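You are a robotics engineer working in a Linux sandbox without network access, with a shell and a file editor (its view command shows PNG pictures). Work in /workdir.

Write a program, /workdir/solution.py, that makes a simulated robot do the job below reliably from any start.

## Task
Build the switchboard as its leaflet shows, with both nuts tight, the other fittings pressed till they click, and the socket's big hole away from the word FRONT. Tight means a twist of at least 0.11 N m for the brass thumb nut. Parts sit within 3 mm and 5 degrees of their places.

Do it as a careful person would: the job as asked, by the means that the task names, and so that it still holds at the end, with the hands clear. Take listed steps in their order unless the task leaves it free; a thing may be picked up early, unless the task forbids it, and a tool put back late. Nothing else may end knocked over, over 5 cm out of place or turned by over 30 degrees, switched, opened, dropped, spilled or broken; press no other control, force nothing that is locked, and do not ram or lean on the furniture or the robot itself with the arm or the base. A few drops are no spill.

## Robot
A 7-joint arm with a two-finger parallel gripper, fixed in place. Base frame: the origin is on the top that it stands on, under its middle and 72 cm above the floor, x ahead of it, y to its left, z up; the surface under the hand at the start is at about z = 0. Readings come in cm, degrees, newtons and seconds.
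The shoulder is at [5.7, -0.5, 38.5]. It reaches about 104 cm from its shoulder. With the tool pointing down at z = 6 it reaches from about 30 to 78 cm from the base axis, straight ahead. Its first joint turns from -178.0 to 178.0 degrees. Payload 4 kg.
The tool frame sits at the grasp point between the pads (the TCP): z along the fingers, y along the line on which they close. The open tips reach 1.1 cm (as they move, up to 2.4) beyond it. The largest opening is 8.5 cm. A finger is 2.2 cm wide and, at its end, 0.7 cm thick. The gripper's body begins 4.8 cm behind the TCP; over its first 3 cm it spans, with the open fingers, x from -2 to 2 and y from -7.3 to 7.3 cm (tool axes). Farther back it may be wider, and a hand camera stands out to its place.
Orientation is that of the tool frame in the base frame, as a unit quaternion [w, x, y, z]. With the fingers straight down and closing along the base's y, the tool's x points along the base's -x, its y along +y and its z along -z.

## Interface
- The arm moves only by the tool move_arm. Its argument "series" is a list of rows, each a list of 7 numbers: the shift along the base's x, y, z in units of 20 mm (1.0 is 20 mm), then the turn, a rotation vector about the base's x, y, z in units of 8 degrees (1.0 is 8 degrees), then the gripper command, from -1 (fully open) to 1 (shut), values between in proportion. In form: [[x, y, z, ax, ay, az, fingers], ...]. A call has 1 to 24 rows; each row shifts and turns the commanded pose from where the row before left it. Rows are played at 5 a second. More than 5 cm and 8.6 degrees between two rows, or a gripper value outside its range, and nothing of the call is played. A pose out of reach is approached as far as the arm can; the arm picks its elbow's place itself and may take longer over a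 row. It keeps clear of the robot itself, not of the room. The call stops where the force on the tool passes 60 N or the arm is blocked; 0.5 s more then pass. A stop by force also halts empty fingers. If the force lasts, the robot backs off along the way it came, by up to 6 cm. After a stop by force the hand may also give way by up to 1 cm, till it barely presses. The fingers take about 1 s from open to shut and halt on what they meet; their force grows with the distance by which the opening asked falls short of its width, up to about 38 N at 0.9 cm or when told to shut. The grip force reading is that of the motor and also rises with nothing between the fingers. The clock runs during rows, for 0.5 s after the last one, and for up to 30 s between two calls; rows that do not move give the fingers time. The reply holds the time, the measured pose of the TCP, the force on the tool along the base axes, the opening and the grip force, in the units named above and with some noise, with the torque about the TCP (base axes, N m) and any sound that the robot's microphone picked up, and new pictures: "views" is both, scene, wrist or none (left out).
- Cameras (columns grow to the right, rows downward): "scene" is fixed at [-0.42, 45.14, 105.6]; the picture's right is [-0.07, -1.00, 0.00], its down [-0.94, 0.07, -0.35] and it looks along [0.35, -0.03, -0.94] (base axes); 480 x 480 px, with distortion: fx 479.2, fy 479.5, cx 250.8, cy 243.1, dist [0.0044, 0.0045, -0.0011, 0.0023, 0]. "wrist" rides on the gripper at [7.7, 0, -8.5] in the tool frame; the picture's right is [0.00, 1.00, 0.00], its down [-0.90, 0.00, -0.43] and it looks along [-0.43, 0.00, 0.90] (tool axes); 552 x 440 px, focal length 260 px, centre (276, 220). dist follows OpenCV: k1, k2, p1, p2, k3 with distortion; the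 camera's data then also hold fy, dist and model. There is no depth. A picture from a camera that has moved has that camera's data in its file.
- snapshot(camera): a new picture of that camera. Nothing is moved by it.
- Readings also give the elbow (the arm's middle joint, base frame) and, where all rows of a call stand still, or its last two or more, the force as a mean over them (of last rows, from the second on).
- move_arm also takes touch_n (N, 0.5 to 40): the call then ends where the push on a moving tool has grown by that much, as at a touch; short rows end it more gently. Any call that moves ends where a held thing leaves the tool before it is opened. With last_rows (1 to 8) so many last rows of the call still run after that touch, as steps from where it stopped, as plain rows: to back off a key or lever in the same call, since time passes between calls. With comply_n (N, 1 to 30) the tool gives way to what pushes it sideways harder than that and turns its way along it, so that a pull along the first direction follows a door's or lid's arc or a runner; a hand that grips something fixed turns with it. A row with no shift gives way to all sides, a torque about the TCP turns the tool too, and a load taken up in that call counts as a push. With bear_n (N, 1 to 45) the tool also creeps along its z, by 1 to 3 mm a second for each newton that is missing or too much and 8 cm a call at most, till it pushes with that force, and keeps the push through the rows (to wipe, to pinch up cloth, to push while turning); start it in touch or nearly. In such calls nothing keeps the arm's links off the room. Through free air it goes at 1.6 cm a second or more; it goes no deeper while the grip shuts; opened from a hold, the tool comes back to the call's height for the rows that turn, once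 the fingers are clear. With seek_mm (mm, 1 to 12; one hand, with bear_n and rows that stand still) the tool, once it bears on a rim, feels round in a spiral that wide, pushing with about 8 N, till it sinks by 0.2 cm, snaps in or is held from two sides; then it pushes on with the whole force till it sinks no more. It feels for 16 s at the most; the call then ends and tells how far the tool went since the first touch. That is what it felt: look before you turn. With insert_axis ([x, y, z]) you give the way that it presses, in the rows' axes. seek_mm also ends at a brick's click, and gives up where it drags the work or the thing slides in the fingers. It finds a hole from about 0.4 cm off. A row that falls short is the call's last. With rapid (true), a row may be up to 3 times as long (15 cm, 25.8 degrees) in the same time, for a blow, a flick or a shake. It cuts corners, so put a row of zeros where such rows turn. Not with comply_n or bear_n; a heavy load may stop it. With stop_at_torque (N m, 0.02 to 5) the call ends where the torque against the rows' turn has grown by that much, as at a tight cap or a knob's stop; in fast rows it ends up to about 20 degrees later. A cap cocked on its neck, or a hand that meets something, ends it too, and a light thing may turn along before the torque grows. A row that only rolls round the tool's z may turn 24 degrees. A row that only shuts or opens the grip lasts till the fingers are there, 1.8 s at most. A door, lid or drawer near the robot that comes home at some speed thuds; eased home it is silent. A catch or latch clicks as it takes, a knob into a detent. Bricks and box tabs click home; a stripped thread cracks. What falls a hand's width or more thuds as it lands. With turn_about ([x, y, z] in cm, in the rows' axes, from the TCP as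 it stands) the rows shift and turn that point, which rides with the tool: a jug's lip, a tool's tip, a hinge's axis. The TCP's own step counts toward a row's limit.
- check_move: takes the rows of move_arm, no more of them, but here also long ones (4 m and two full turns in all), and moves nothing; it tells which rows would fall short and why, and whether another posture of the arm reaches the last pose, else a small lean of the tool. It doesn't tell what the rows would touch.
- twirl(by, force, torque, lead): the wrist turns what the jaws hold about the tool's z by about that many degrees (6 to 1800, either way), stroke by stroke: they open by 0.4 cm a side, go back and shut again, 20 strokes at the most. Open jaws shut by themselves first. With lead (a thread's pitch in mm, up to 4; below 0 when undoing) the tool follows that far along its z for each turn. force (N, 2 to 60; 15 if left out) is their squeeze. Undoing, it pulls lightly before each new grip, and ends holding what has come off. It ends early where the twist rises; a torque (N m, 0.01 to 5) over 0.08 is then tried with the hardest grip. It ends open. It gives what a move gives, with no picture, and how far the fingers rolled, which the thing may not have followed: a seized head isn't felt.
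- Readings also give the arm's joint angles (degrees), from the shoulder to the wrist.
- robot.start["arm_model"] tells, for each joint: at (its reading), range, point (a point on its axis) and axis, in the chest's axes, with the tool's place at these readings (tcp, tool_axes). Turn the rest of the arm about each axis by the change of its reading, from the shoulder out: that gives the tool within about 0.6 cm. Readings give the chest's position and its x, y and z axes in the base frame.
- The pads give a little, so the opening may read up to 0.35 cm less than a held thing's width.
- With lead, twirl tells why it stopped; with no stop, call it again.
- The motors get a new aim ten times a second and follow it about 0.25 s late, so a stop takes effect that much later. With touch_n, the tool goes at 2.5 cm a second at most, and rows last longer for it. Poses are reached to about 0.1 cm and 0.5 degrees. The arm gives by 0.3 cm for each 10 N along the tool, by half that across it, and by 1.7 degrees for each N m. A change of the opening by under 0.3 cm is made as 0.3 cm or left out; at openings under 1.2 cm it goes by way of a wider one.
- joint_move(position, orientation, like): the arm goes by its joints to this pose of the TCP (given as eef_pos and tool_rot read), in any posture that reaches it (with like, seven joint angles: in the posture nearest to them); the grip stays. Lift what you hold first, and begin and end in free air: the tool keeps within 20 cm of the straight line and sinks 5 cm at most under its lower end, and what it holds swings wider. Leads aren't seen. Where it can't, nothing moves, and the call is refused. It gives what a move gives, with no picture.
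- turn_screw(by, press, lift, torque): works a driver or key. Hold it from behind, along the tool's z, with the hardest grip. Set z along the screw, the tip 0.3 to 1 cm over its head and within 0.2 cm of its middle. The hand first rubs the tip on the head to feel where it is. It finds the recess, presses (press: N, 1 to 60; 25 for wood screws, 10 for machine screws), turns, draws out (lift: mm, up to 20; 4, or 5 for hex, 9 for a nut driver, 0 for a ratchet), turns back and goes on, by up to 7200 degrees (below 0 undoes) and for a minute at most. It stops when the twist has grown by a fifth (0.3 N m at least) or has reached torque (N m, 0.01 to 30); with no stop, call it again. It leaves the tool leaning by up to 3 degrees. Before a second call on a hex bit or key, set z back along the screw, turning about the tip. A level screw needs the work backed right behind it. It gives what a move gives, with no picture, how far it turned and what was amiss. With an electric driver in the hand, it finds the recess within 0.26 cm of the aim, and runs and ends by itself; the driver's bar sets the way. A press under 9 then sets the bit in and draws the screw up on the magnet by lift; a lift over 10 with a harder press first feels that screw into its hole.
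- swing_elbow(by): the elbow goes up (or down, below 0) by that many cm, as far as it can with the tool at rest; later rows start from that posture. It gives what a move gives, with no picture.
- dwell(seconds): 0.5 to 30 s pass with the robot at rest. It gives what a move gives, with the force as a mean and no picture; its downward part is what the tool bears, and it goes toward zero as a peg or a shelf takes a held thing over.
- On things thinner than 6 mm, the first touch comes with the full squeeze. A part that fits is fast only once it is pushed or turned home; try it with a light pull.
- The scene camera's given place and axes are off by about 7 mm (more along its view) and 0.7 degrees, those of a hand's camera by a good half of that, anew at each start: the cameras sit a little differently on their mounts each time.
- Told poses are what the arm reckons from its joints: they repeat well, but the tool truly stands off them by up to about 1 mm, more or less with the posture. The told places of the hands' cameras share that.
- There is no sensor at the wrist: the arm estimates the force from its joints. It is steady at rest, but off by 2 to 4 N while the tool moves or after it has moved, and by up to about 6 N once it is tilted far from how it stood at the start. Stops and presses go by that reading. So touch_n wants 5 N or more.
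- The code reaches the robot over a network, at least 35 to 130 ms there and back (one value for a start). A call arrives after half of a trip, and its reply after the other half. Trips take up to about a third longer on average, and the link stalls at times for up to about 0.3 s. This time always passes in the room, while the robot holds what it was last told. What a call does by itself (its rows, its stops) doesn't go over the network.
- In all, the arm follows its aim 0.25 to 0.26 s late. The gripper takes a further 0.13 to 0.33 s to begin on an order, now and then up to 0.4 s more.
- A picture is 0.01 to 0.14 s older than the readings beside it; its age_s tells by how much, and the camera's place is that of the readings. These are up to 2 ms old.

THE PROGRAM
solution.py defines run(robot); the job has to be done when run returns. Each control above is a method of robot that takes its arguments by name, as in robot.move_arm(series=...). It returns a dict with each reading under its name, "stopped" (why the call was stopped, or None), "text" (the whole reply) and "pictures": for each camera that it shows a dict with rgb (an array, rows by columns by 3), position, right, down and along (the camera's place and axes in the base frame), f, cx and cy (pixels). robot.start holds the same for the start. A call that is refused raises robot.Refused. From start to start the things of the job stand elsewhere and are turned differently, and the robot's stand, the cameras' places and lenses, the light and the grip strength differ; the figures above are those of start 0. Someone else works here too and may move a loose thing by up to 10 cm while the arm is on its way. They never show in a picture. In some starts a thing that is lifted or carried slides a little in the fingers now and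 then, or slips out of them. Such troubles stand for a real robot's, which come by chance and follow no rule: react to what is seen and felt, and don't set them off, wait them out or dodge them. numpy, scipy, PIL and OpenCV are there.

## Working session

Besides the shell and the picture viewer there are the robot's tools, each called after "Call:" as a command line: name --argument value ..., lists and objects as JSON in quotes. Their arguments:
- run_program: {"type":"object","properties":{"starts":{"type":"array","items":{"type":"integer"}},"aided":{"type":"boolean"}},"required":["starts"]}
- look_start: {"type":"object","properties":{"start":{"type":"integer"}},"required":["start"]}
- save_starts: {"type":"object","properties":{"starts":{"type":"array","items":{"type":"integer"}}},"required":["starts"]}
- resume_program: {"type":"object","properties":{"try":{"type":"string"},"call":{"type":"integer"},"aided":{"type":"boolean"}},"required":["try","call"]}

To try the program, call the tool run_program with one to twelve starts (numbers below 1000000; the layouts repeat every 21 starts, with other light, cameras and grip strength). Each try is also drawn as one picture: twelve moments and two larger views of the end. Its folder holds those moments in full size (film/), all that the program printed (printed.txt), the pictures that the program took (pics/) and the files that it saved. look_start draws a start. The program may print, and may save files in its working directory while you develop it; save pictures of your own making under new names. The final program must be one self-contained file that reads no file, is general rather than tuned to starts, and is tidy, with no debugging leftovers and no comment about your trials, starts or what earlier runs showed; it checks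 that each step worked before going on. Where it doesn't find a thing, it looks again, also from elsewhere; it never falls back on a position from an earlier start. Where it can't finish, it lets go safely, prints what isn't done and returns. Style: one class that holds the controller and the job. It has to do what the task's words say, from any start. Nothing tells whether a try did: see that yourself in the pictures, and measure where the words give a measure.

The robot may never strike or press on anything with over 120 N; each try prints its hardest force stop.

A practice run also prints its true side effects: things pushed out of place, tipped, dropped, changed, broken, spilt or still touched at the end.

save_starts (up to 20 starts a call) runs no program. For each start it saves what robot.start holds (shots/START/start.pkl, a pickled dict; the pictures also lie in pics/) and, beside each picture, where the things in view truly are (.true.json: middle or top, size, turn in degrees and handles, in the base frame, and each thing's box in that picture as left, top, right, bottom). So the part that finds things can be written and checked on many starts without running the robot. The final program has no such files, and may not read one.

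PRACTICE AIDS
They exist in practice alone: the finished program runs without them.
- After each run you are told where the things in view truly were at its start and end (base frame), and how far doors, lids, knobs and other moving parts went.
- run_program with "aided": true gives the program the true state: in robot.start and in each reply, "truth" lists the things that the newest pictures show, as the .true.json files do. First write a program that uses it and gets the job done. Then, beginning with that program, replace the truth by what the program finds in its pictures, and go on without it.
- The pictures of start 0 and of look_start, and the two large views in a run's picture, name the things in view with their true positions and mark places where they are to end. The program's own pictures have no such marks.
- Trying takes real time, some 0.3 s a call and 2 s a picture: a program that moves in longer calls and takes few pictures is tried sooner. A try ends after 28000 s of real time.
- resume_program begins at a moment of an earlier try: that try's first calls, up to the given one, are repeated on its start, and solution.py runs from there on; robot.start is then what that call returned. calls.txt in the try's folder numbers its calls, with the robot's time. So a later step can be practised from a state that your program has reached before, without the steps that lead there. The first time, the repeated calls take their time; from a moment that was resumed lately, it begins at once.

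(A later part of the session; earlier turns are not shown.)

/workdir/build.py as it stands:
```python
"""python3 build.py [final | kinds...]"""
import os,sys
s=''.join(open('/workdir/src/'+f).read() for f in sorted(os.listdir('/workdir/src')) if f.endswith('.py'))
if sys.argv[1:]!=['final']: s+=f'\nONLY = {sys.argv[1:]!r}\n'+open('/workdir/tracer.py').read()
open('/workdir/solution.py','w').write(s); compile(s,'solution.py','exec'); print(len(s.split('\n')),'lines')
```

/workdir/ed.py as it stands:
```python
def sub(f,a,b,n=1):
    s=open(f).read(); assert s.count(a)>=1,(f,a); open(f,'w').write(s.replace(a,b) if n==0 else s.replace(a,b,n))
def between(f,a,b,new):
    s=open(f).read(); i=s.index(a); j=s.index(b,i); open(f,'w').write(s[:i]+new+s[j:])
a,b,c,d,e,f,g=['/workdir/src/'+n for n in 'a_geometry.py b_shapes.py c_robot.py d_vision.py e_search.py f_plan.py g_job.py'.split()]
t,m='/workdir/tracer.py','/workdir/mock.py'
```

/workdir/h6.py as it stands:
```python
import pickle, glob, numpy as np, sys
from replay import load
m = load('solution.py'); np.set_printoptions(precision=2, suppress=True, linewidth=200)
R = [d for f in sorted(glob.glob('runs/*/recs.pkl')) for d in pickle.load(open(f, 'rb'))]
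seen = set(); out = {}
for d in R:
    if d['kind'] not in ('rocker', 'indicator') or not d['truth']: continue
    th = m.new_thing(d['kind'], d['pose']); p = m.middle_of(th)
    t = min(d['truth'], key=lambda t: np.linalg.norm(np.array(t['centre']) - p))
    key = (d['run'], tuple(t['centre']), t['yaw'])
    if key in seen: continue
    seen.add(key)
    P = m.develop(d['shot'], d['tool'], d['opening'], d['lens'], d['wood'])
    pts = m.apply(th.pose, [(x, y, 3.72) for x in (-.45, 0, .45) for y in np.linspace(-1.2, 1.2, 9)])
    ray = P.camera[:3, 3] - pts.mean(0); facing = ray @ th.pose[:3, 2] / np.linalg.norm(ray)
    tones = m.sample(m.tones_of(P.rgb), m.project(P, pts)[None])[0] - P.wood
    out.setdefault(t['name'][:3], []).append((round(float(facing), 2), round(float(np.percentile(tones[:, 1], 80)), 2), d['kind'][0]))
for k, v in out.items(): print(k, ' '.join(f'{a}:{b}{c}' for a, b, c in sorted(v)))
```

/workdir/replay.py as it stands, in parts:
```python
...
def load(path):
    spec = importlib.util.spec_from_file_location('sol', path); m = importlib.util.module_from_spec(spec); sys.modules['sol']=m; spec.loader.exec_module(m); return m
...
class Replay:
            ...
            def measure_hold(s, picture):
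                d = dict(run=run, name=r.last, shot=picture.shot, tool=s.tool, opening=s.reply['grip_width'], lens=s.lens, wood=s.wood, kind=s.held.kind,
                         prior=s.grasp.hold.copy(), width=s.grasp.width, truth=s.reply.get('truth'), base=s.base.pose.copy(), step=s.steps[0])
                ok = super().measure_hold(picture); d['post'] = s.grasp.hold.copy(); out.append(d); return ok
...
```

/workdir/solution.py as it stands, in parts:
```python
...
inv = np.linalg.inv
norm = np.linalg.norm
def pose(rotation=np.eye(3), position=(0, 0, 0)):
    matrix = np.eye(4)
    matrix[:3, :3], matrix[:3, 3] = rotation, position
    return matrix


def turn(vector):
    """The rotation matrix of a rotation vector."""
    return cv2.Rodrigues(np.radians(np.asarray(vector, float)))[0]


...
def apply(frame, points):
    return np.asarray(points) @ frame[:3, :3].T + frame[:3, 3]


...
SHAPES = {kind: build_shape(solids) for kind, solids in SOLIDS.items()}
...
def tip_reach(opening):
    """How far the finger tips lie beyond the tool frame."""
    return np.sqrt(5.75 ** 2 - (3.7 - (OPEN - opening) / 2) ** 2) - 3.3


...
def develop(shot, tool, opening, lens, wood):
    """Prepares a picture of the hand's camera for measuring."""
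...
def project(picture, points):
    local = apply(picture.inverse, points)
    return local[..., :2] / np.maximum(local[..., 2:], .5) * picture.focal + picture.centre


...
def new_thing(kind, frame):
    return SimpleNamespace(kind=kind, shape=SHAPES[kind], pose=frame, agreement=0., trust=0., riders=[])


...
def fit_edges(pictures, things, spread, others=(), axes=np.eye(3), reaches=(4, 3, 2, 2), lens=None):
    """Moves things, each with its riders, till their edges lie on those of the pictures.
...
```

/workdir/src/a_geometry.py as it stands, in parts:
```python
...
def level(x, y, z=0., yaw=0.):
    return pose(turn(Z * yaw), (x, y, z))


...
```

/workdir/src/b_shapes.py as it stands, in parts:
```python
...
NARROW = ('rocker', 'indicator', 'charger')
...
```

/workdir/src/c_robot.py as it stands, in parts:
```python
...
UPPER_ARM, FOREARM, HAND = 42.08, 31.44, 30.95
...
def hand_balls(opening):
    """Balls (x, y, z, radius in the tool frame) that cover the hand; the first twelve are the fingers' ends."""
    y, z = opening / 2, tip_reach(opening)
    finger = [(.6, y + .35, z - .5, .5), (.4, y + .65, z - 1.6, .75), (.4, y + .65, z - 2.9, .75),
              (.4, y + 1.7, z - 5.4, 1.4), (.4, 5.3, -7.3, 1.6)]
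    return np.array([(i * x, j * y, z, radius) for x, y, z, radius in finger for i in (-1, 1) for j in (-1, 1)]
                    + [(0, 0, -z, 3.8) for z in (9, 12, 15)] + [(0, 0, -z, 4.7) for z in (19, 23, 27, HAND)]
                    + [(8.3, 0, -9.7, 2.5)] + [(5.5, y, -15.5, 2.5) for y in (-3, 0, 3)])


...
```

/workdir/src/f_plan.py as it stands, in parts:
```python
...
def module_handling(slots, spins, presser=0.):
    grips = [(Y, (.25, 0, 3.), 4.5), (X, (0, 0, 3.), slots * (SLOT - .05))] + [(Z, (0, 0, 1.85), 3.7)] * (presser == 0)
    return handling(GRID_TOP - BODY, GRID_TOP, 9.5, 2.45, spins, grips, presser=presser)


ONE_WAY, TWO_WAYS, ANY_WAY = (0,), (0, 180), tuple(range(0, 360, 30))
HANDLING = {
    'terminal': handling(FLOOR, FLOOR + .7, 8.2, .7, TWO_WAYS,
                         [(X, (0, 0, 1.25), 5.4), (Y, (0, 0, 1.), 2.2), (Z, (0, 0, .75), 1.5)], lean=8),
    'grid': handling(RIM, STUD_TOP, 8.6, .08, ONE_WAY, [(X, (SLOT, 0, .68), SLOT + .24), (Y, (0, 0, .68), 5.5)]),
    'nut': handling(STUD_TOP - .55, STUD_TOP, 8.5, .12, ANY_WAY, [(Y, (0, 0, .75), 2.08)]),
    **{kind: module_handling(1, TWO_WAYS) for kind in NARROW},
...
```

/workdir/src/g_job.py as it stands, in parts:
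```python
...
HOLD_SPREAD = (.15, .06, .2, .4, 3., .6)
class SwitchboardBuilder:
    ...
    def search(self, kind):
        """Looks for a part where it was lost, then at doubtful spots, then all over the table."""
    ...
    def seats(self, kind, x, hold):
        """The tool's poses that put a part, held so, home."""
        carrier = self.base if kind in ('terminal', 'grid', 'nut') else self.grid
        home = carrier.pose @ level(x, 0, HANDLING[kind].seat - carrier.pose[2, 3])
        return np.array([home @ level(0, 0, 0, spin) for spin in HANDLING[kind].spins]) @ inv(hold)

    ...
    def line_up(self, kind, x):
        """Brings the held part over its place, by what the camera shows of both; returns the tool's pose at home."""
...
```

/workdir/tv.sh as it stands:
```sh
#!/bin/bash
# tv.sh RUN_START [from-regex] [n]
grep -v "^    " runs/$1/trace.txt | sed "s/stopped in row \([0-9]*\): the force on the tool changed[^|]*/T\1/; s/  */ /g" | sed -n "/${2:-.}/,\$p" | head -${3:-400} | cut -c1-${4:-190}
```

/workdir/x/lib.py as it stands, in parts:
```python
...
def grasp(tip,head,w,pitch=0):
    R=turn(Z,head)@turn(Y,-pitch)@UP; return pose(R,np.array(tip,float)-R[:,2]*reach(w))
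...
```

```bash
cd /workdir && python3 build.py && python3 h5.py rocker indicator charger | cut -c1-130
```

```text
1795 lines
19_start0 145 rocker true-prior [ 0.06  0.03 -0.11] post-true [ 0.08 -0.05  0.09] pitch -0.2 ag 0.00
19_start0 173 rocker true-prior [-0.09  0.06 -0.05] post-true [ 0.15 -0.05  0.08] pitch -0.3 ag 0.00
19_start0 212 rocker true-prior [-0.08 -0.06 -0.02] post-true [0.11 0.04 0.04] pitch 0.2 ag 0.00
19_start7 144 rocker true-prior [-0.   -0.07 -0.01] post-true [0.01 0.03 0.06] pitch -0.5 ag 0.00
19_start7 193 rocker true-prior [-0.02 -0.05  0.04] post-true [0.05 0.02 0.04] pitch -0.2 ag 0.00
21_start0 168 rocker true-prior [-0.04 -0.02 -0.06] post-true [0.19 0.   0.13] pitch -2.2 ag 0.00
21_start0 201 rocker true-prior [-0.11 -0.02  0.34] post-true [ 0.17 -0.02  0.12] pitch 1.1 ag 0.00
21_start0 246 rocker true-prior [-0.09  0.05 -0.02] post-true [ 0.12 -0.08 -0.01] pitch 0.3 ag 0.00
21_start0 307 indica true-prior [-0.02  0.01 -0.04] post-true [ 0.12 -0.01  0.05] pitch -0.2 ag 0.00
21_start0 373 charge true-prior [-0.07 -0.    0.03] post-true [ 0.13 -0.02  0.06] pitch -1.4 ag 0.00
21_start2 140 rocker true-prior [ 0.16 -0.05 -0.01] post-true [-0.01  0.01  0.18] pitch -0.9 ag 0.00
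21_start2 259 rocker true-prior [-0.09 -0.03  0.02] post-true [ 0.1  -0.01  0.03] pitch -0.7 ag 0.00
21_start2 267 rocker true-prior [-0.02 -0.06 -0.23] post-true [0.06 0.07 0.07] pitch 2.4 ag 0.00
21_start2 274 rocker true-prior [-0.09  0.01 -0.33] post-true [ 0.1  -0.    0.08] pitch 4.9 ag 0.00
21_start2 275 rocker true-prior [-0.04 -0.02 -0.21] post-true [0.14 0.01 0.04] pitch 1.3 ag 0.00
21_start2 295 rocker true-prior [-0.06 -0.1  -0.07] post-true [0.04 0.01 0.15] pitch -0.2 ag 0.00
21_start2 302 rocker true-prior [-0.05 -0.01 -0.35] post-true [0.08 0.04 0.15] pitch 3.9 ag 0.00
21_start2 303 rocker true-prior [ 0.01  0.06 -0.26] post-true [ 0.08 -0.03  0.15] pitch 1.1 ag 0.00
21_start2 310 rocker true-prior [-0.    0.01 -0.23] post-true [ 0.09 -0.    0.08] pitch 0.3 ag 0.00
21_start6 162 rocker true-prior [ 0.02 -0.03 -0.05] post-true [0.11 0.05 0.17] pitch -0.5 ag 0.00
21_start6 196 rocker true-prior [ 0.04 -0.    0.46] post-true [0.12 0.   0.01] pitch 1.1 ag 0.00
21_start6 197 rocker true-prior [-0.02 -0.02 -0.07] post-true [ 0.08 -0.01  0.02] pitch 0.5 ag 0.00
21_start6 242 rocker true-prior [ 0.08 -0.05 -0.04] post-true [0.1  0.04 0.09] pitch -0.8 ag 0.00
24_start1 211 rocker true-prior [-0.09 -0.04  0.02] post-true [ 0.07 -0.02 -0.02] pitch -1.5 ag 0.00
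24_start1 242 rocker true-prior [-0.08  0.    0.44] post-true [ 0.34 -0.02 -0.67] pitch 0.7 ag 0.00
24_start1 250 rocker true-prior [-0.28 -0.02  0.7 ] post-true [ 0.35  0.03 -0.68] pitch -1.0 ag 0.00
24_start1 257 rocker true-prior [-0.6   0.01  0.39] post-true [ 0.67  0.01 -0.5 ] pitch 0.8 ag 0.00
24_start1 258 rocker true-prior [-0.63 -0.04  0.49] post-true [ 0.67  0.06 -0.62] pitch -0.1 ag 0.00
24_start1 259 rocker true-prior [-0.67 -0.08  0.61] post-true [ 0.75  0.09 -0.67] pitch -0.3 ag 0.00
24_start1 260 rocker true-prior [-0.75 -0.08  0.68] post-true [ 0.83  0.09 -0.7 ] pitch -0.6 ag 0.00
24_start1 276 rocker true-prior [-0.05 -0.04  0.01] post-true [ 0.03 -0.02 -0.02] pitch -1.5 ag 0.00
24_start1 310 rocker true-prior [-0.15  0.02 -0.08] post-true [-0.01 -0.08  0.06] pitch 0.9 ag 0.00
24_start12 171 rocker true-prior [-0.15 -0.04  0.03] post-true [ 0.12 -0.05 -0.02] pitch -0.3 ag 0.00
24_start12 202 rocker true-prior [-0.23 -0.07  0.02] post-true [ 0.13 -0.01  0.02] pitch 1.2 ag 0.00
24_start12 237 rocker true-prior [-0.19 -0.01 -0.  ] post-true [ 0.08 -0.07  0.03] pitch 1.3 ag 0.00
24_start12 305 indica true-prior [0.18 0.05 0.02] post-true [-0.14 -0.01 -0.04] pitch -0.6 ag 0.00
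24_start12 362 charge true-prior [ 0.06  0.09 -0.08] post-true [-0.12 -0.04  0.15] pitch -0.3 ag 0.00
24_start2 153 rocker true-prior [ 0.06 -0.01  0.02] post-true [ 0.05 -0.02  0.04] pitch -0.3 ag 0.00
24_start2 188 rocker true-prior [ 0.02 -0.03 -0.04] post-true [0.15 0.01 0.1 ] pitch -0.4 ag 0.00
24_start2 218 rocker true-prior [-0.06 -0.02 -0.02] post-true [0.1  0.01 0.02] pitch -0.2 ag 0.00
24_start2 284 indica true-prior [0.18 0.01 0.01] post-true [-0.13  0.04 -0.01] pitch 0.1 ag 0.00
24_start2 346 charge true-prior [ 0.12  0.   -0.05] post-true [-0.13  0.03  0.16] pitch -0.6 ag 0.00
24_start3 169 rocker true-prior [ 0.1  -0.01 -0.04] post-true [ 0.02 -0.04  0.14] pitch -0.7 ag 0.00
24_start3 204 rocker true-prior [-0.1  -0.08 -0.01] post-true [0.06 0.01 0.03] pitch -0.4 ag 0.00
24_start3 241 rocker true-prior [-0.02 -0.03 -0.01] post-true [ 0.06 -0.04  0.09] pitch -2.4 ag 0.00
24_start4 163 rocker true-prior [ 0.12 -0.03 -0.08] post-true [-0.1   0.09  0.18] pitch -0.1 ag 0.00
24_start4 207 rocker true-prior [ 0.06 -0.   -0.03] post-true [0.07 0.09 0.06] pitch -0.8 ag 0.00
24_start4 262 rocker true-prior [ 0.11 -0.04 -0.06] post-true [0.01 0.12 0.12] pitch -0.9 ag 0.00
24_start4 301 indica true-prior [ 0.07  0.04 -0.1 ] post-true [-0.    0.02  0.07] pitch -0.3 ag 0.00
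24_start4 360 charge true-prior [0.08 0.03 0.04] post-true [0.05 0.01 0.01] pitch -0.9 ag 0.00
24_start6 173 rocker true-prior [0.06 0.06 0.19] post-true [ 0.16 -0.05  0.03] pitch -6.0 ag 0.00
24_start6 174 rocker true-prior [-0.18  0.05 -0.07] post-true [ 0.1  -0.06  0.05] pitch 5.2 ag 0.00
24_start6 175 rocker true-prior [-0.18  0.04 -0.02] post-true [ 0.18 -0.05 -0.07] pitch 1.7 ag 0.00
24_start6 209 rocker true-prior [ 0.04  0.01 -0.04] post-true [0.1  0.01 0.1 ] pitch 0.1 ag 0.00
24_start6 253 rocker true-prior [-0.19  0.06  0.  ] post-true [ 0.14 -0.07  0.02] pitch 0.6 ag 0.00
24_start6 309 indica true-prior [ 0.09 -0.01  0.01] post-true [-0.04 -0.02  0.03] pitch -1.0 ag 0.00
24_start6 359 charge true-prior [-0.11  0.01  0.16] post-true [0.21 0.   0.07] pitch -0.8 ag 0.00
```

```bash
cd /workdir && cat > h7.py <<'E'
import pickle, glob, numpy as np, sys, time
from types import SimpleNamespace as NS
from replay import load
m = load('solution.py'); np.set_printoptions(precision=2, suppress=True, linewidth=200)
NAME = dict(rocker='rocker', regulator='fan reg', indicator='red ind', socket='socket', charger='black ch', cover='cover', knob='regulator knob', nut='brass', terminal='terminal', grid='grid')
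D = [d for f in sorted(glob.glob('runs/*/holds.pkl')) for d in pickle.load(open(f, 'rb'))]
for d in D:
    if not d['truth'] or (d['run'][5:]+d['name'][:3]) not in sys.argv[1:]: continue
    mid = m.SHAPES[d['kind']].middle
    p = m.apply(d['tool'] @ d['prior'], mid)
    t = min([t for t in d['truth'] if t['name'].startswith(NAME[d['kind']])], key=lambda t: np.linalg.norm(np.array(t['centre']) - p))
    tr = m.apply(np.linalg.inv(d['tool']), np.array(t['centre']))
    P = m.develop(d['shot'], d['tool'], d['opening'], d['lens'], d['wood']); tool=d['tool']
    print(d['run'], d['name'])
    import cv2
    im = cv2.resize(P.rgb[..., ::-1], None, fx=3, fy=3, interpolation=cv2.INTER_CUBIC)
    for slide, pitch in m.product((0, .4, .9), (0, 9, -9)):
        t0=time.time()
        pivot = tool @ m.pose(position=m.Z * (m.tip_reach(d['width']) - .4))
        g = m.new_thing(d['kind'], pivot @ m.pose(m.turn(m.Y * pitch), m.Z * slide) @ m.inv(pivot) @ tool @ d['prior'])
        m.fit_edges([P], [g], m.HOLD_SPREAD, axes=tool[:3, :3], reaches=(5, 3, 2))
        h = m.inv(tool) @ g.pose
        print('  ', slide, pitch, m.apply(h, mid) - tr, f'pitch {np.degrees(h[0,2]-d["prior"][0,2]):.1f} ag {g.agreement:.2f} {time.time()-t0:.3f}')
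        if pitch == 0 and slide < .5:
            for a, b in zip(g.shape.start, g.shape.end):
                q = (m.project(P, m.apply(g.pose, [a, b])) + .5) * 3
                cv2.line(im, tuple(q[0].astype(int)), tuple(q[1].astype(int)), (0, 0, 255) if slide == 0 else (0, 255, 0), 1)
    c = (m.project(P, p) * 3).astype(int)
    cv2.imwrite('v/h7.png', np.hstack([im[c[1]-200:c[1]+200, c[0]-220:c[0]+220], cv2.resize(P.rgb[..., ::-1], None, fx=3, fy=3, interpolation=cv2.INTER_CUBIC)[c[1]-200:c[1]+200, c[0]-220:c[0]+220]]))
E
python3 h7.py 024_start6173 021_start2274 024_start1242
```

```text
runs/021_start2 274_wrist
   0 0 [ 0.1  -0.    0.08] pitch 4.9 ag 0.81 0.018
   0 9 [0.25 0.01 0.07] pitch -4.2 ag 0.70 0.021
   0 -9 [0.02 0.01 0.17] pitch 5.5 ag 0.76 0.018
   0.4 0 [-0.09  0.02  0.49] pitch 3.1 ag 0.54 0.017
   0.4 9 [ 0.15 -0.01  0.44] pitch -2.2 ag 0.55 0.018
   0.4 -9 [-0.15  0.03  0.5 ] pitch 9.8 ag 0.32 0.017
   0.9 0 [ 0.04 -0.03  1.15] pitch -1.2 ag 0.36 0.018
   0.9 9 [ 0.24 -0.06  1.11] pitch -9.9 ag 0.36 0.018
   0.9 -9 [-0.08 -0.01  1.29] pitch 9.1 ag 0.33 0.018
runs/024_start1 242_wrist
   0 0 [ 0.34 -0.02 -0.67] pitch 0.7 ag 0.79 0.016
   0 9 [ 0.18 -0.03 -0.45] pitch -4.1 ag 0.47 0.020
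   0 -9 [ 0.01 -0.   -0.46] pitch 5.3 ag 0.51 0.018
   0.4 0 [ 0.   -0.07 -0.03] pitch -1.6 ag 0.68 0.017
   0.4 9 [ 0.02 -0.07 -0.03] pitch -2.0 ag 0.72 0.017
   0.4 -9 [-0.16 -0.06 -0.07] pitch 10.5 ag 0.53 0.019
   0.9 0 [-0.01 -0.03  0.23] pitch 2.9 ag 0.43 0.019
   0.9 9 [0.24 0.   0.36] pitch -9.3 ag 0.37 0.018
   0.9 -9 [0.07 0.02 0.48] pitch 10.4 ag 0.52 0.018
runs/024_start6 173_wrist
   0 0 [-0.04 -0.08 -0.27] pitch 0.3 ag 0.32 0.023
   0 9 [ 0.16 -0.05  0.03] pitch -6.0 ag 0.66 0.020
   0 -9 [-0.23 -0.09 -0.32] pitch 11.5 ag 0.53 0.018
   0.4 0 [ 0.05 -0.05  0.13] pitch -2.2 ag 0.59 0.018
   0.4 9 [ 0.11 -0.05  0.13] pitch -5.4 ag 0.58 0.019
   0.4 -9 [-0.15 -0.02  0.19] pitch 6.8 ag 0.52 0.077
   0.9 0 [ 0.03 -0.04  0.58] pitch 0.2 ag 0.48 0.028
   0.9 9 [ 0.01 -0.05  0.37] pitch -5.3 ag 0.56 0.028
   0.9 -9 [-0.32 -0.01  0.4 ] pitch 10.1 ag 0.47 0.020
```

View /workdir/v/h7.png

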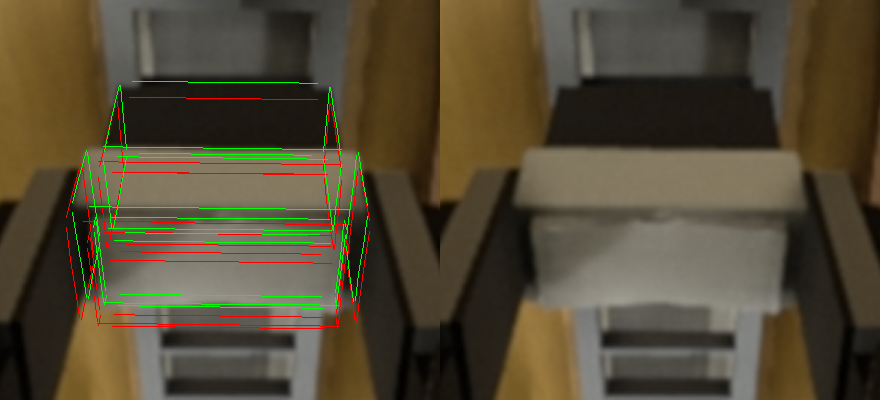

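```bash
cd /workdir && cat > e30.py <<'E'
from ed import *
between(g, "    def measure_hold(self, picture):", "    def line_up(", '''    def measure_hold(self, picture):
        """Measures how the part sits in the fingers, where it may have slid out or swung; tells whether it could."""
        pivot = self.tool @ pose(position=Z * (tip_reach(self.grasp.width) - .4))
        guesses = []
        for slide, pitch in product((0, .45, .9), (0, 9, -9)):
            guess = new_thing(self.held.kind, pivot @ pose(turn(Y * pitch), Z * slide) @ inv(pivot) @ self.held.pose)
            fit_edges([picture], [guess], HOLD_SPREAD, axes=self.tool[:3, :3], reaches=(5, 3, 2))
            motion = inv(pivot) @ guess.pose @ inv(self.held.pose) @ pivot
            aside, _, out = motion[:3, 3]
            guess.trust = guess.agreement - .4 * abs(aside) - max(-.4 * out, .1 * out) - .5 * abs(motion[0, 2])
            guesses.append(guess)
        best = max(guesses, key=lambda guess: guess.trust)
        self.held.pose, self.held.agreement, self.grasp.hold = best.pose, best.agreement, inv(self.tool) @ best.pose
        return best.agreement > .2

''')
E
PYTHONPATH=. python3 e30.py; python3 h5.py > v/h5_old.txt; python3 build.py; python3 h5.py > v/h5_new.txt; python3 - <<'E'
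import re, numpy as np
for f in ('old','new'):
    R={}
    for l in open(f'/workdir/v/h5_{f}.txt'):
        k=l.split()[2]; v=[float(x) for x in re.search(r'post-true \[([^\]]*)\]',l).group(1).split()]
        if '24_start1 25' in l or '24_start1 260' in l: continue
        R.setdefault(k,[]).append(v)
    print(f)
    for k,v in R.items(): v=np.array(v); print('  ',k,len(v),v.mean(0).round(2),v.std(0).round(2),np.abs(v).max(0))
E
diff <(cut -d' ' -f1-30 v/h5_old.txt | sed 's/ ag.*//') <(sed 's/ ag.*//' v/h5_new.txt) | grep '^>' | wc -l; awk '{print}' v/h5_new.txt | python3 -c "
import sys,re
for l in sys.stdin:
    v=[float(x) for x in re.search(r'post-true \[([^\]]*)\]',l).group(1).split()]
    if max(map(abs,v[:2]))>.19 or abs(v[2])>.25 or float(l.split()[-1])<.4: print(l.strip())"
```

```text
1796 lines
old
   termin 24 [-0.08 -0.09 -0.03] [0.07 0.07 0.05] [0.22 0.19 0.11]
   grid 15 [-0.03 -0.07  0.01] [0.06 0.06 0.04] [0.14 0.16 0.07]
   nut 30 [ 0.01 -0.06 -0.  ] [0.08 0.05 0.04] [0.16 0.17 0.1 ]
   rocker 42 [ 0.09 -0.    0.05] [0.07 0.05 0.13] [0.34 0.12 0.67]
   regula 8 [ 0.09 -0.01 -0.03] [0.06 0.05 0.04] [0.19 0.09 0.09]
   indica 5 [-0.04  0.    0.02] [0.1  0.02 0.04] [0.14 0.04 0.07]
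   socket 5 [0.03 0.   0.01] [0.09 0.06 0.04] [0.14 0.1  0.06]
   charge 5 [ 0.03 -0.    0.09] [0.13 0.02 0.06] [0.21 0.04 0.16]
   cover 5 [ 0.1  -0.    0.03] [0.06 0.02 0.04] [0.21 0.03 0.1 ]
   knob 5 [ 0.11 -0.05  0.01] [0.08 0.09 0.07] [0.19 0.15 0.12]
new
   termin 24 [-0.1  -0.1  -0.03] [0.07 0.07 0.05] [0.22 0.19 0.12]
   grid 15 [-0.04 -0.07  0.01] [0.06 0.06 0.04] [0.14 0.16 0.07]
   nut 30 [-0.   -0.06  0.01] [0.08 0.05 0.05] [0.16 0.17 0.12]
   rocker 42 [ 0.07 -0.    0.08] [0.06 0.05 0.07] [0.19 0.11 0.26]
   regula 8 [ 0.09 -0.01 -0.03] [0.07 0.05 0.03] [0.19 0.09 0.09]
   indica 5 [-0.06  0.    0.04] [0.12 0.02 0.05] [0.22 0.03 0.11]
   socket 5 [0.04 0.   0.01] [0.09 0.06 0.04] [0.15 0.1  0.06]
   charge 5 [ 0.02 -0.01  0.1 ] [0.11 0.03 0.06] [0.14 0.05 0.17]
   cover 5 [ 0.09 -0.02  0.1 ] [0.07 0.02 0.18] [0.21 0.06 0.47]
   knob 5 [ 0.11 -0.05  0.01] [0.08 0.09 0.07] [0.19 0.15 0.12]
45
19_start1 029 termin true-prior [ 0.13  0.03 -0.01] post-true [-0.21 -0.02 -0.03] pitch 5.6 ag 0.84
19_start1 030 termin true-prior [0.21 0.05 0.03] post-true [-0.22 -0.03 -0.01] pitch 1.3 ag 0.82
24_start1 031 termin true-prior [0.14 0.06 0.05] post-true [-0.2  -0.05 -0.11] pitch 3.6 ag 0.78
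24_start1 250 rocker true-prior [-0.28 -0.02  0.7 ] post-true [ 0.35  0.03 -0.68] pitch -1.0 ag 0.72
24_start1 257 rocker true-prior [-0.6   0.01  0.39] post-true [ 0.67  0.01 -0.5 ] pitch 0.8 ag 0.63
24_start1 258 rocker true-prior [-0.63 -0.04  0.49] post-true [ 0.67  0.06 -0.62] pitch -0.1 ag 0.63
24_start1 259 rocker true-prior [-0.67 -0.08  0.61] post-true [ 0.75  0.09 -0.67] pitch -0.3 ag 0.66
24_start1 260 rocker true-prior [-0.75 -0.08  0.68] post-true [ 0.83  0.09 -0.7 ] pitch -0.6 ag 0.68
24_start2 188 rocker true-prior [ 0.02 -0.03 -0.04] post-true [0.05 0.03 0.26] pitch -0.3 ag 0.70
24_start2 284 indica true-prior [0.18 0.01 0.01] post-true [-0.22  0.03  0.11] pitch -0.2 ag 0.82
24_start4 381 cover  true-prior [-0.02  0.06 -0.08] post-true [ 0.04 -0.06  0.47] pitch -0.4 ag 0.77
24_start6 381 cover  true-prior [-0.22  0.   -0.01] post-true [ 0.21 -0.01 -0.02] pitch 0.3 ag 0.66
```

```bash
cd /workdir && cat > e31.py <<'E'
from ed import *
sub(g, "guess.agreement - .4 * abs(aside) - max(-.4 * out, .1 * out) - .5 * abs(motion[0, 2])", "guess.agreement - .6 * abs(aside) - max(-.6 * out, .22 * out) - .5 * abs(motion[0, 2])")
# one way for modules
sub(f, "grips = [(Y, (.25, 0, 3.), 4.5)", "grips = [(Y, (.35, 0, 3.), 4.5)")
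sub(g, "        return np.array([home @ level(0, 0, 0, spin) for spin in HANDLING[kind].spins]) @ inv(hold)",
 "        spins = ONE_WAY if kind in NARROW else HANDLING[kind].spins\n        return np.array([home @ level(0, 0, 0, spin) for spin in spins]) @ inv(hold)")
# collar
sub(c, "+ [(0, 0, -z, 3.8) for z in (9, 12, 15)] + [(0, 0, -z, 4.7) for z in (19, 23, 27, HAND)]",
       "+ [(0, 0, -10.4, 5.6), (0, 0, -15, 3.8)] + [(0, 0, -z, 4.7) for z in (19, 23, 27, HAND)]")
E
PYTHONPATH=. python3 e31.py; python3 build.py; python3 h5.py | python3 -c "
import sys,re
for l in sys.stdin:
    v=[float(x) for x in re.search(r'post-true \[([^\]]*)\]',l).group(1).split()]
    if max(map(abs,v[:2]))>.19 or abs(v[2])>.2 or float(l.split()[-1])<.4: print(l.strip())"; python3 h6.py
```

```text
1797 lines
19_start1 029 termin true-prior [ 0.13  0.03 -0.01] post-true [-0.21 -0.02 -0.03] pitch 5.6 ag 0.84
19_start1 030 termin true-prior [0.21 0.05 0.03] post-true [-0.22 -0.03 -0.01] pitch 1.3 ag 0.82
21_start2 140 rocker true-prior [ 0.16 -0.05 -0.01] post-true [-0.02  0.02  0.23] pitch -0.3 ag 0.83
24_start1 031 termin true-prior [0.14 0.06 0.05] post-true [-0.2  -0.05 -0.11] pitch 3.6 ag 0.78
24_start1 250 rocker true-prior [-0.28 -0.02  0.7 ] post-true [ 0.35  0.03 -0.68] pitch -1.0 ag 0.72
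24_start1 257 rocker true-prior [-0.6   0.01  0.39] post-true [ 0.67  0.01 -0.5 ] pitch 0.8 ag 0.63
24_start1 258 rocker true-prior [-0.63 -0.04  0.49] post-true [ 0.67  0.06 -0.62] pitch -0.1 ag 0.63
24_start1 259 rocker true-prior [-0.67 -0.08  0.61] post-true [ 0.75  0.09 -0.67] pitch -0.3 ag 0.66
24_start1 260 rocker true-prior [-0.75 -0.08  0.68] post-true [ 0.83  0.09 -0.7 ] pitch -0.6 ag 0.68
24_start2 188 rocker true-prior [ 0.02 -0.03 -0.04] post-true [0.05 0.03 0.26] pitch -0.3 ag 0.70
24_start4 381 cover  true-prior [-0.02  0.06 -0.08] post-true [ 0.04 -0.06  0.47] pitch -0.4 ag 0.77
24_start6 381 cover  true-prior [-0.22  0.   -0.01] post-true [ 0.21 -0.01 -0.02] pitch 0.3 ag 0.66
roc -0.72:-0.18r -0.41:-0.2i -0.4:-0.22r -0.11:-0.19r -0.11:-0.19r -0.11:-0.18r -0.1:-0.2r -0.1:-0.2r -0.08:-0.19r -0.08:-0.18r -0.08:-0.17r -0.03:-0.19r 0.29:-0.14r 0.31:-0.14r 0.31:-0.13r 0.31:-0.09r 0.32:-0.13r 0.32:-0.12r 0.32:-0.12r 0.33:-0.13r 0.65:-0.18r 0.65:-0.13r 0.65:-0.1r 0.66:-0.14r 0.66:-0.12r 0.66:-0.1r 0.66:-0.09r 0.66:-0.09r 0.66:-0.05r 0.67:-0.15r 0.67:-0.12r 0.67:-0.09r 0.67:-0.08r 0.68:-0.11r 0.75:-0.17r 0.75:-0.14r 0.76:-0.23r 0.76:-0.15r 0.76:-0.13r 0.76:-0.11r 0.76:-0.09r 0.83:-0.22r 0.83:-0.2r 0.83:-0.18r 0.84:-0.21r 0.84:-0.21r 0.84:-0.07r 0.85:-0.21r 0.85:-0.18r 0.85:-0.11r 0.86:-0.13r 0.86:-0.08r 0.87:-0.2r 0.87:-0.12r 0.89:-0.23r 0.89:-0.23r 0.89:-0.21r 0.89:-0.21r 0.89:-0.2r 0.9:-0.24r 0.9:-0.2r 0.91:-0.24r 0.91:-0.21r 0.91:-0.21r 0.91:-0.21r 0.91:-0.21r 0.91:-0.21r 0.91:-0.2r 0.91:-0.2r 0.91:-0.2r 0.91:-0.2r 0.91:-0.2r 0.92:-0.21r 0.92:-0.21r 0.92:-0.21r 0.92:-0.2r 0.95:-0.22r 0.95:-0.21r 0.96:-0.22r
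red -0.53:-0.2r -0.47:-0.07i -0.11:-0.02i 0.65:1.36i 0.65:1.36i 0.66:1.34i 0.66:1.39i 0.66:1.41i 0.67:1.51i 0.68:1.42i 0.76:1.33i 0.81:1.09i 0.86:1.27i 0.9:0.18r 0.91:0.46i 0.95:1.45i 0.96:1.42i 0.97:1.4i 0.99:1.33i 0.99:1.4i
```

```bash
cd /workdir && cat tr.py; python3 tr.py 024_start6 "red ind" 270 368; python3 tr.py 024_start6 "fan reg" 240 368;  ./tv.sh 024_start6 "=== ('indic" 32 200 | tail -12
```

```text
import pickle,sys
# tr.py RUN name from to : truth of a thing over calls
L=pickle.load(open(f'runs/{sys.argv[1]}/calls.pkl','rb')); last=None
for i,(n,k,o) in enumerate(L,1):
    if int(sys.argv[3])<=i<=int(sys.argv[4]) and o.get('truth'):
        T=[(t['centre'],t['yaw'],t.get('tilt')) for t in o['truth'] if sys.argv[2] in t['name']]
        if T!=last: print(i,o.get('t'),o.get('eef_pos'),T); last=T
270 904.5 [43.23, 14.45, 28.06] [([43.2, 14.5, 25.0], 100.0, 16)]
271 906.0 [43.23, 14.44, 27.97] [([43.2, 14.5, 24.9], 100.0, 16)]
273 909.8 [25.91, 26.97, 14.41] [([25.9, 26.2, 11.4], 87.0, 0)]
274 911.7 [25.96, 26.97, 11.68] [([25.9, 26.2, 8.7], 87.0, 1)]
275 912.8 [25.84, 26.87, 11.69] [([25.9, 26.1, 8.7], 87.0, 1)]
276 915.1 [25.85, 26.81, 9.9] [([25.8, 26.1, 6.9], 87.0, 2)]
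277 917.4 [25.88, 26.83, 9.69] [([25.9, 26.1, 6.7], 87.0, 2)]
278 918.3 [25.88, 26.83, 9.69] [([25.9, 26.1, 6.7], 87.0, 1)]
279 919.9 [25.88, 26.84, 9.68] [([25.9, 26.1, 6.2], 87.0, 0)]
240 848.5 [26.03, 30.25, 14.03] [([26.0, 29.7, 11.7], 88.0, 0)]
241 850.4 [25.97, 30.25, 11.21] [([26.0, 29.6, 8.9], 87.0, 1)]
242 851.5 [26.1, 30.27, 11.36] [([26.1, 29.7, 9.1], 88.0, 1)]
243 854.5 [26.1, 30.3, 8.98] [([26.1, 29.7, 6.7], 88.0, 1)]
244 856.4 [26.05, 30.25, 8.86] [([26.1, 29.7, 6.5], 88.0, 0)]
277 917.4 [25.88, 26.83, 9.69] [([26.0, 29.7, 6.5], 88.0, 0)]
279 919.9 [25.88, 26.84, 9.68] [([26.1, 29.7, 6.6], 89.0, 0)]
#273 t910 measure_hold(pic) -> True [-0.61 -0.03 4.93] rot[14.82 -0.05 -0. ] indicator[25.92 26.23 11.36] y87.5 up1.00 ag0.80 tr1.28
#273 t910 follow_assembly([1]) -> True base[25.99 28.65 3.7 ] y-92.7 up1.00 ag0.60 tr0.97 grid[26. 28.58 6. ] y-92.5 up1.00 ag0.77 tr1.31
#275 t913 settle(P[25.9 26.91 11.67][ -7. 13. -153.]) -> None err[-0.06 -0.04 0.02][-0.13 -0.1 0.18]
 #276 move_ {'touch_n': 7} z9.9 F[0.9, 0.6, 1.0] w4.48 T9
#276 t915 insert() -> True left[-0.05 -0.1 0.78]
 #277 move_ {'touch_n': 20} z9.69 F[-0.7, 0.5, 1.3] w4.48 heard: pop | T8
#278 t918 push(20, 2.075470373078038) -> P[25.88 26.83 9.69][ -7. 13. -153.] 
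 #279 move_ {} z9.68 F[-0.1, 0.4, 0.4] w5.68 heard: snap
#280 t921 press_home() -> True 
#280 t921 complete(indicator, 2.35) -> None 
===== ('socket', 5.875) t=921.0
#280 t921 plan_grasp() -> grasp[65. 63. 5. -0. -0. 19.] fin1 p0 sk0 w4.5 c8 
```

```bash
cd /workdir && cat > fin.py <<'E'
import pickle,sys
for r in sys.argv[1:]:
    L=pickle.load(open(f'runs/{r}/calls.pkl','rb')); T={}
    for n,k,o in L:
        for t in o.get('truth') or []: T[t['name']]=t
    print(r, ' '.join(f"{k[:6]}:{t['centre'][2]}" for k,t in T.items() if 1.5<t['centre'][2]<9.5))
E
python3 fin.py 024_start6 024_start4 024_start2 024_start12 021_start0; ls runs/024_start6; python3 - <<'E'
import pickle
L=pickle.load(open('/workdir/runs/024_start6/calls.pkl','rb'))
print(L[278][2]['text'][:900])
for i in (276,277,278,279,290,300,330,340,360):
    print(i+1,[(t['name'][:7],t['centre']) for t in L[i][2].get('truth') or [] if t['name'][:3] in('red','fan')])
E
```

```text
024_start6 switch:3.7 grid f:6.0 termin:2.4 brass :6.8 rocker:6.2 fan re:6.6 red in:6.2 socket:6.0 black :6.0 cover :7.1 regula:8.6 ball t:1.6
024_start4 switch:3.7 grid f:6.0 termin:2.4 brass :6.8 rocker:6.2 fan re:6.5 red in:6.1 socket:6.0 black :6.0 cover :7.1 regula:8.6 ball t:1.6 shaft :1.7
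024_start2 switch:3.7 grid f:6.0 termin:2.4 brass :6.8 rocker:6.3 fan re:6.5 red in:6.1 socket:6.0 black :6.0 cover :7.1 regula:8.6 ball t:1.6 shaft :1.7
024_start12 switch:3.7 grid f:6.0 termin:2.4 brass :6.8 rocker:6.2 fan re:6.5 red in:6.1 socket:6.0 black :6.0 cover :7.1 regula:8.6 ball t:1.6 shaft :1.7
021_start0 switch:3.7 grid f:6.0 termin:2.4 brass :6.8 rocker:6.2 fan re:6.5 red in:6.1 socket:6.0 black :6.0 cover :7.1 regula:8.6 ball t:1.6 joysti:3.8 shaft :1.7
calls.pkl
calls.txt
film
film.png
holds.pkl
pics
printed.txt
recs.pkl
solution.py
trace.txt
t: 919.9
eef_pos: [25.88, 26.84, 9.68]
tool_rot: [-0.094, -0.686, 0.716, -0.09]
ft_force: [-0.1, 0.4, 0.4]
mean force: [-0.12, 0.25, 0.24]
moment: [-0.04, -0.12, 0.18]
grip_width: 5.68
finger_force: 0.1
joint angles: [63.9, 43.6, 6.0, 115.6, 5.1, 34.2, -156.1]
elbow: [19.29, 25.8, 68.9]
joints allow a turn about the tool's z of: [90.0, -360.0]
chest position: [0.01, -0.0, 38.48]
chest axes: [[1.0, 0.0, 0.0], [0.0, 1.0, 0.0], [0.0, 0.0, 1.0]]
heard: snap
277 [('fan reg', [26.0, 29.7, 6.5]), ('red ind', [25.9, 26.1, 6.7])]
278 [('fan reg', [26.0, 29.7, 6.5]), ('red ind', [25.9, 26.1, 6.7])]
279 [('fan reg', [26.1, 29.7, 6.6]), ('red ind', [25.9, 26.1, 6.2])]
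280 [('fan reg', [26.1, 29.7, 6.6]), ('red ind', [25.9, 26.1, 6.2])]
291 [('fan reg', [26.1, 29.7, 6.6]), ('red ind', [25.9, 26.1, 6.2])]
301 [('fan reg', [26.1, 29.7, 6.6]), ('red ind', [25.9, 26.1, 6.2])]
331 [('fan reg', [26.1, 29.7, 6.6]), ('red ind', [25.9, 26.1, 6.2])]
341 [('fan reg', [26.1, 29.7, 6.6]), ('red ind', [25.9, 26.1, 6.2])]
361 [('fan reg', [26.1, 29.7, 6.6]), ('red ind', [25.9, 26.1, 6.2])]
```

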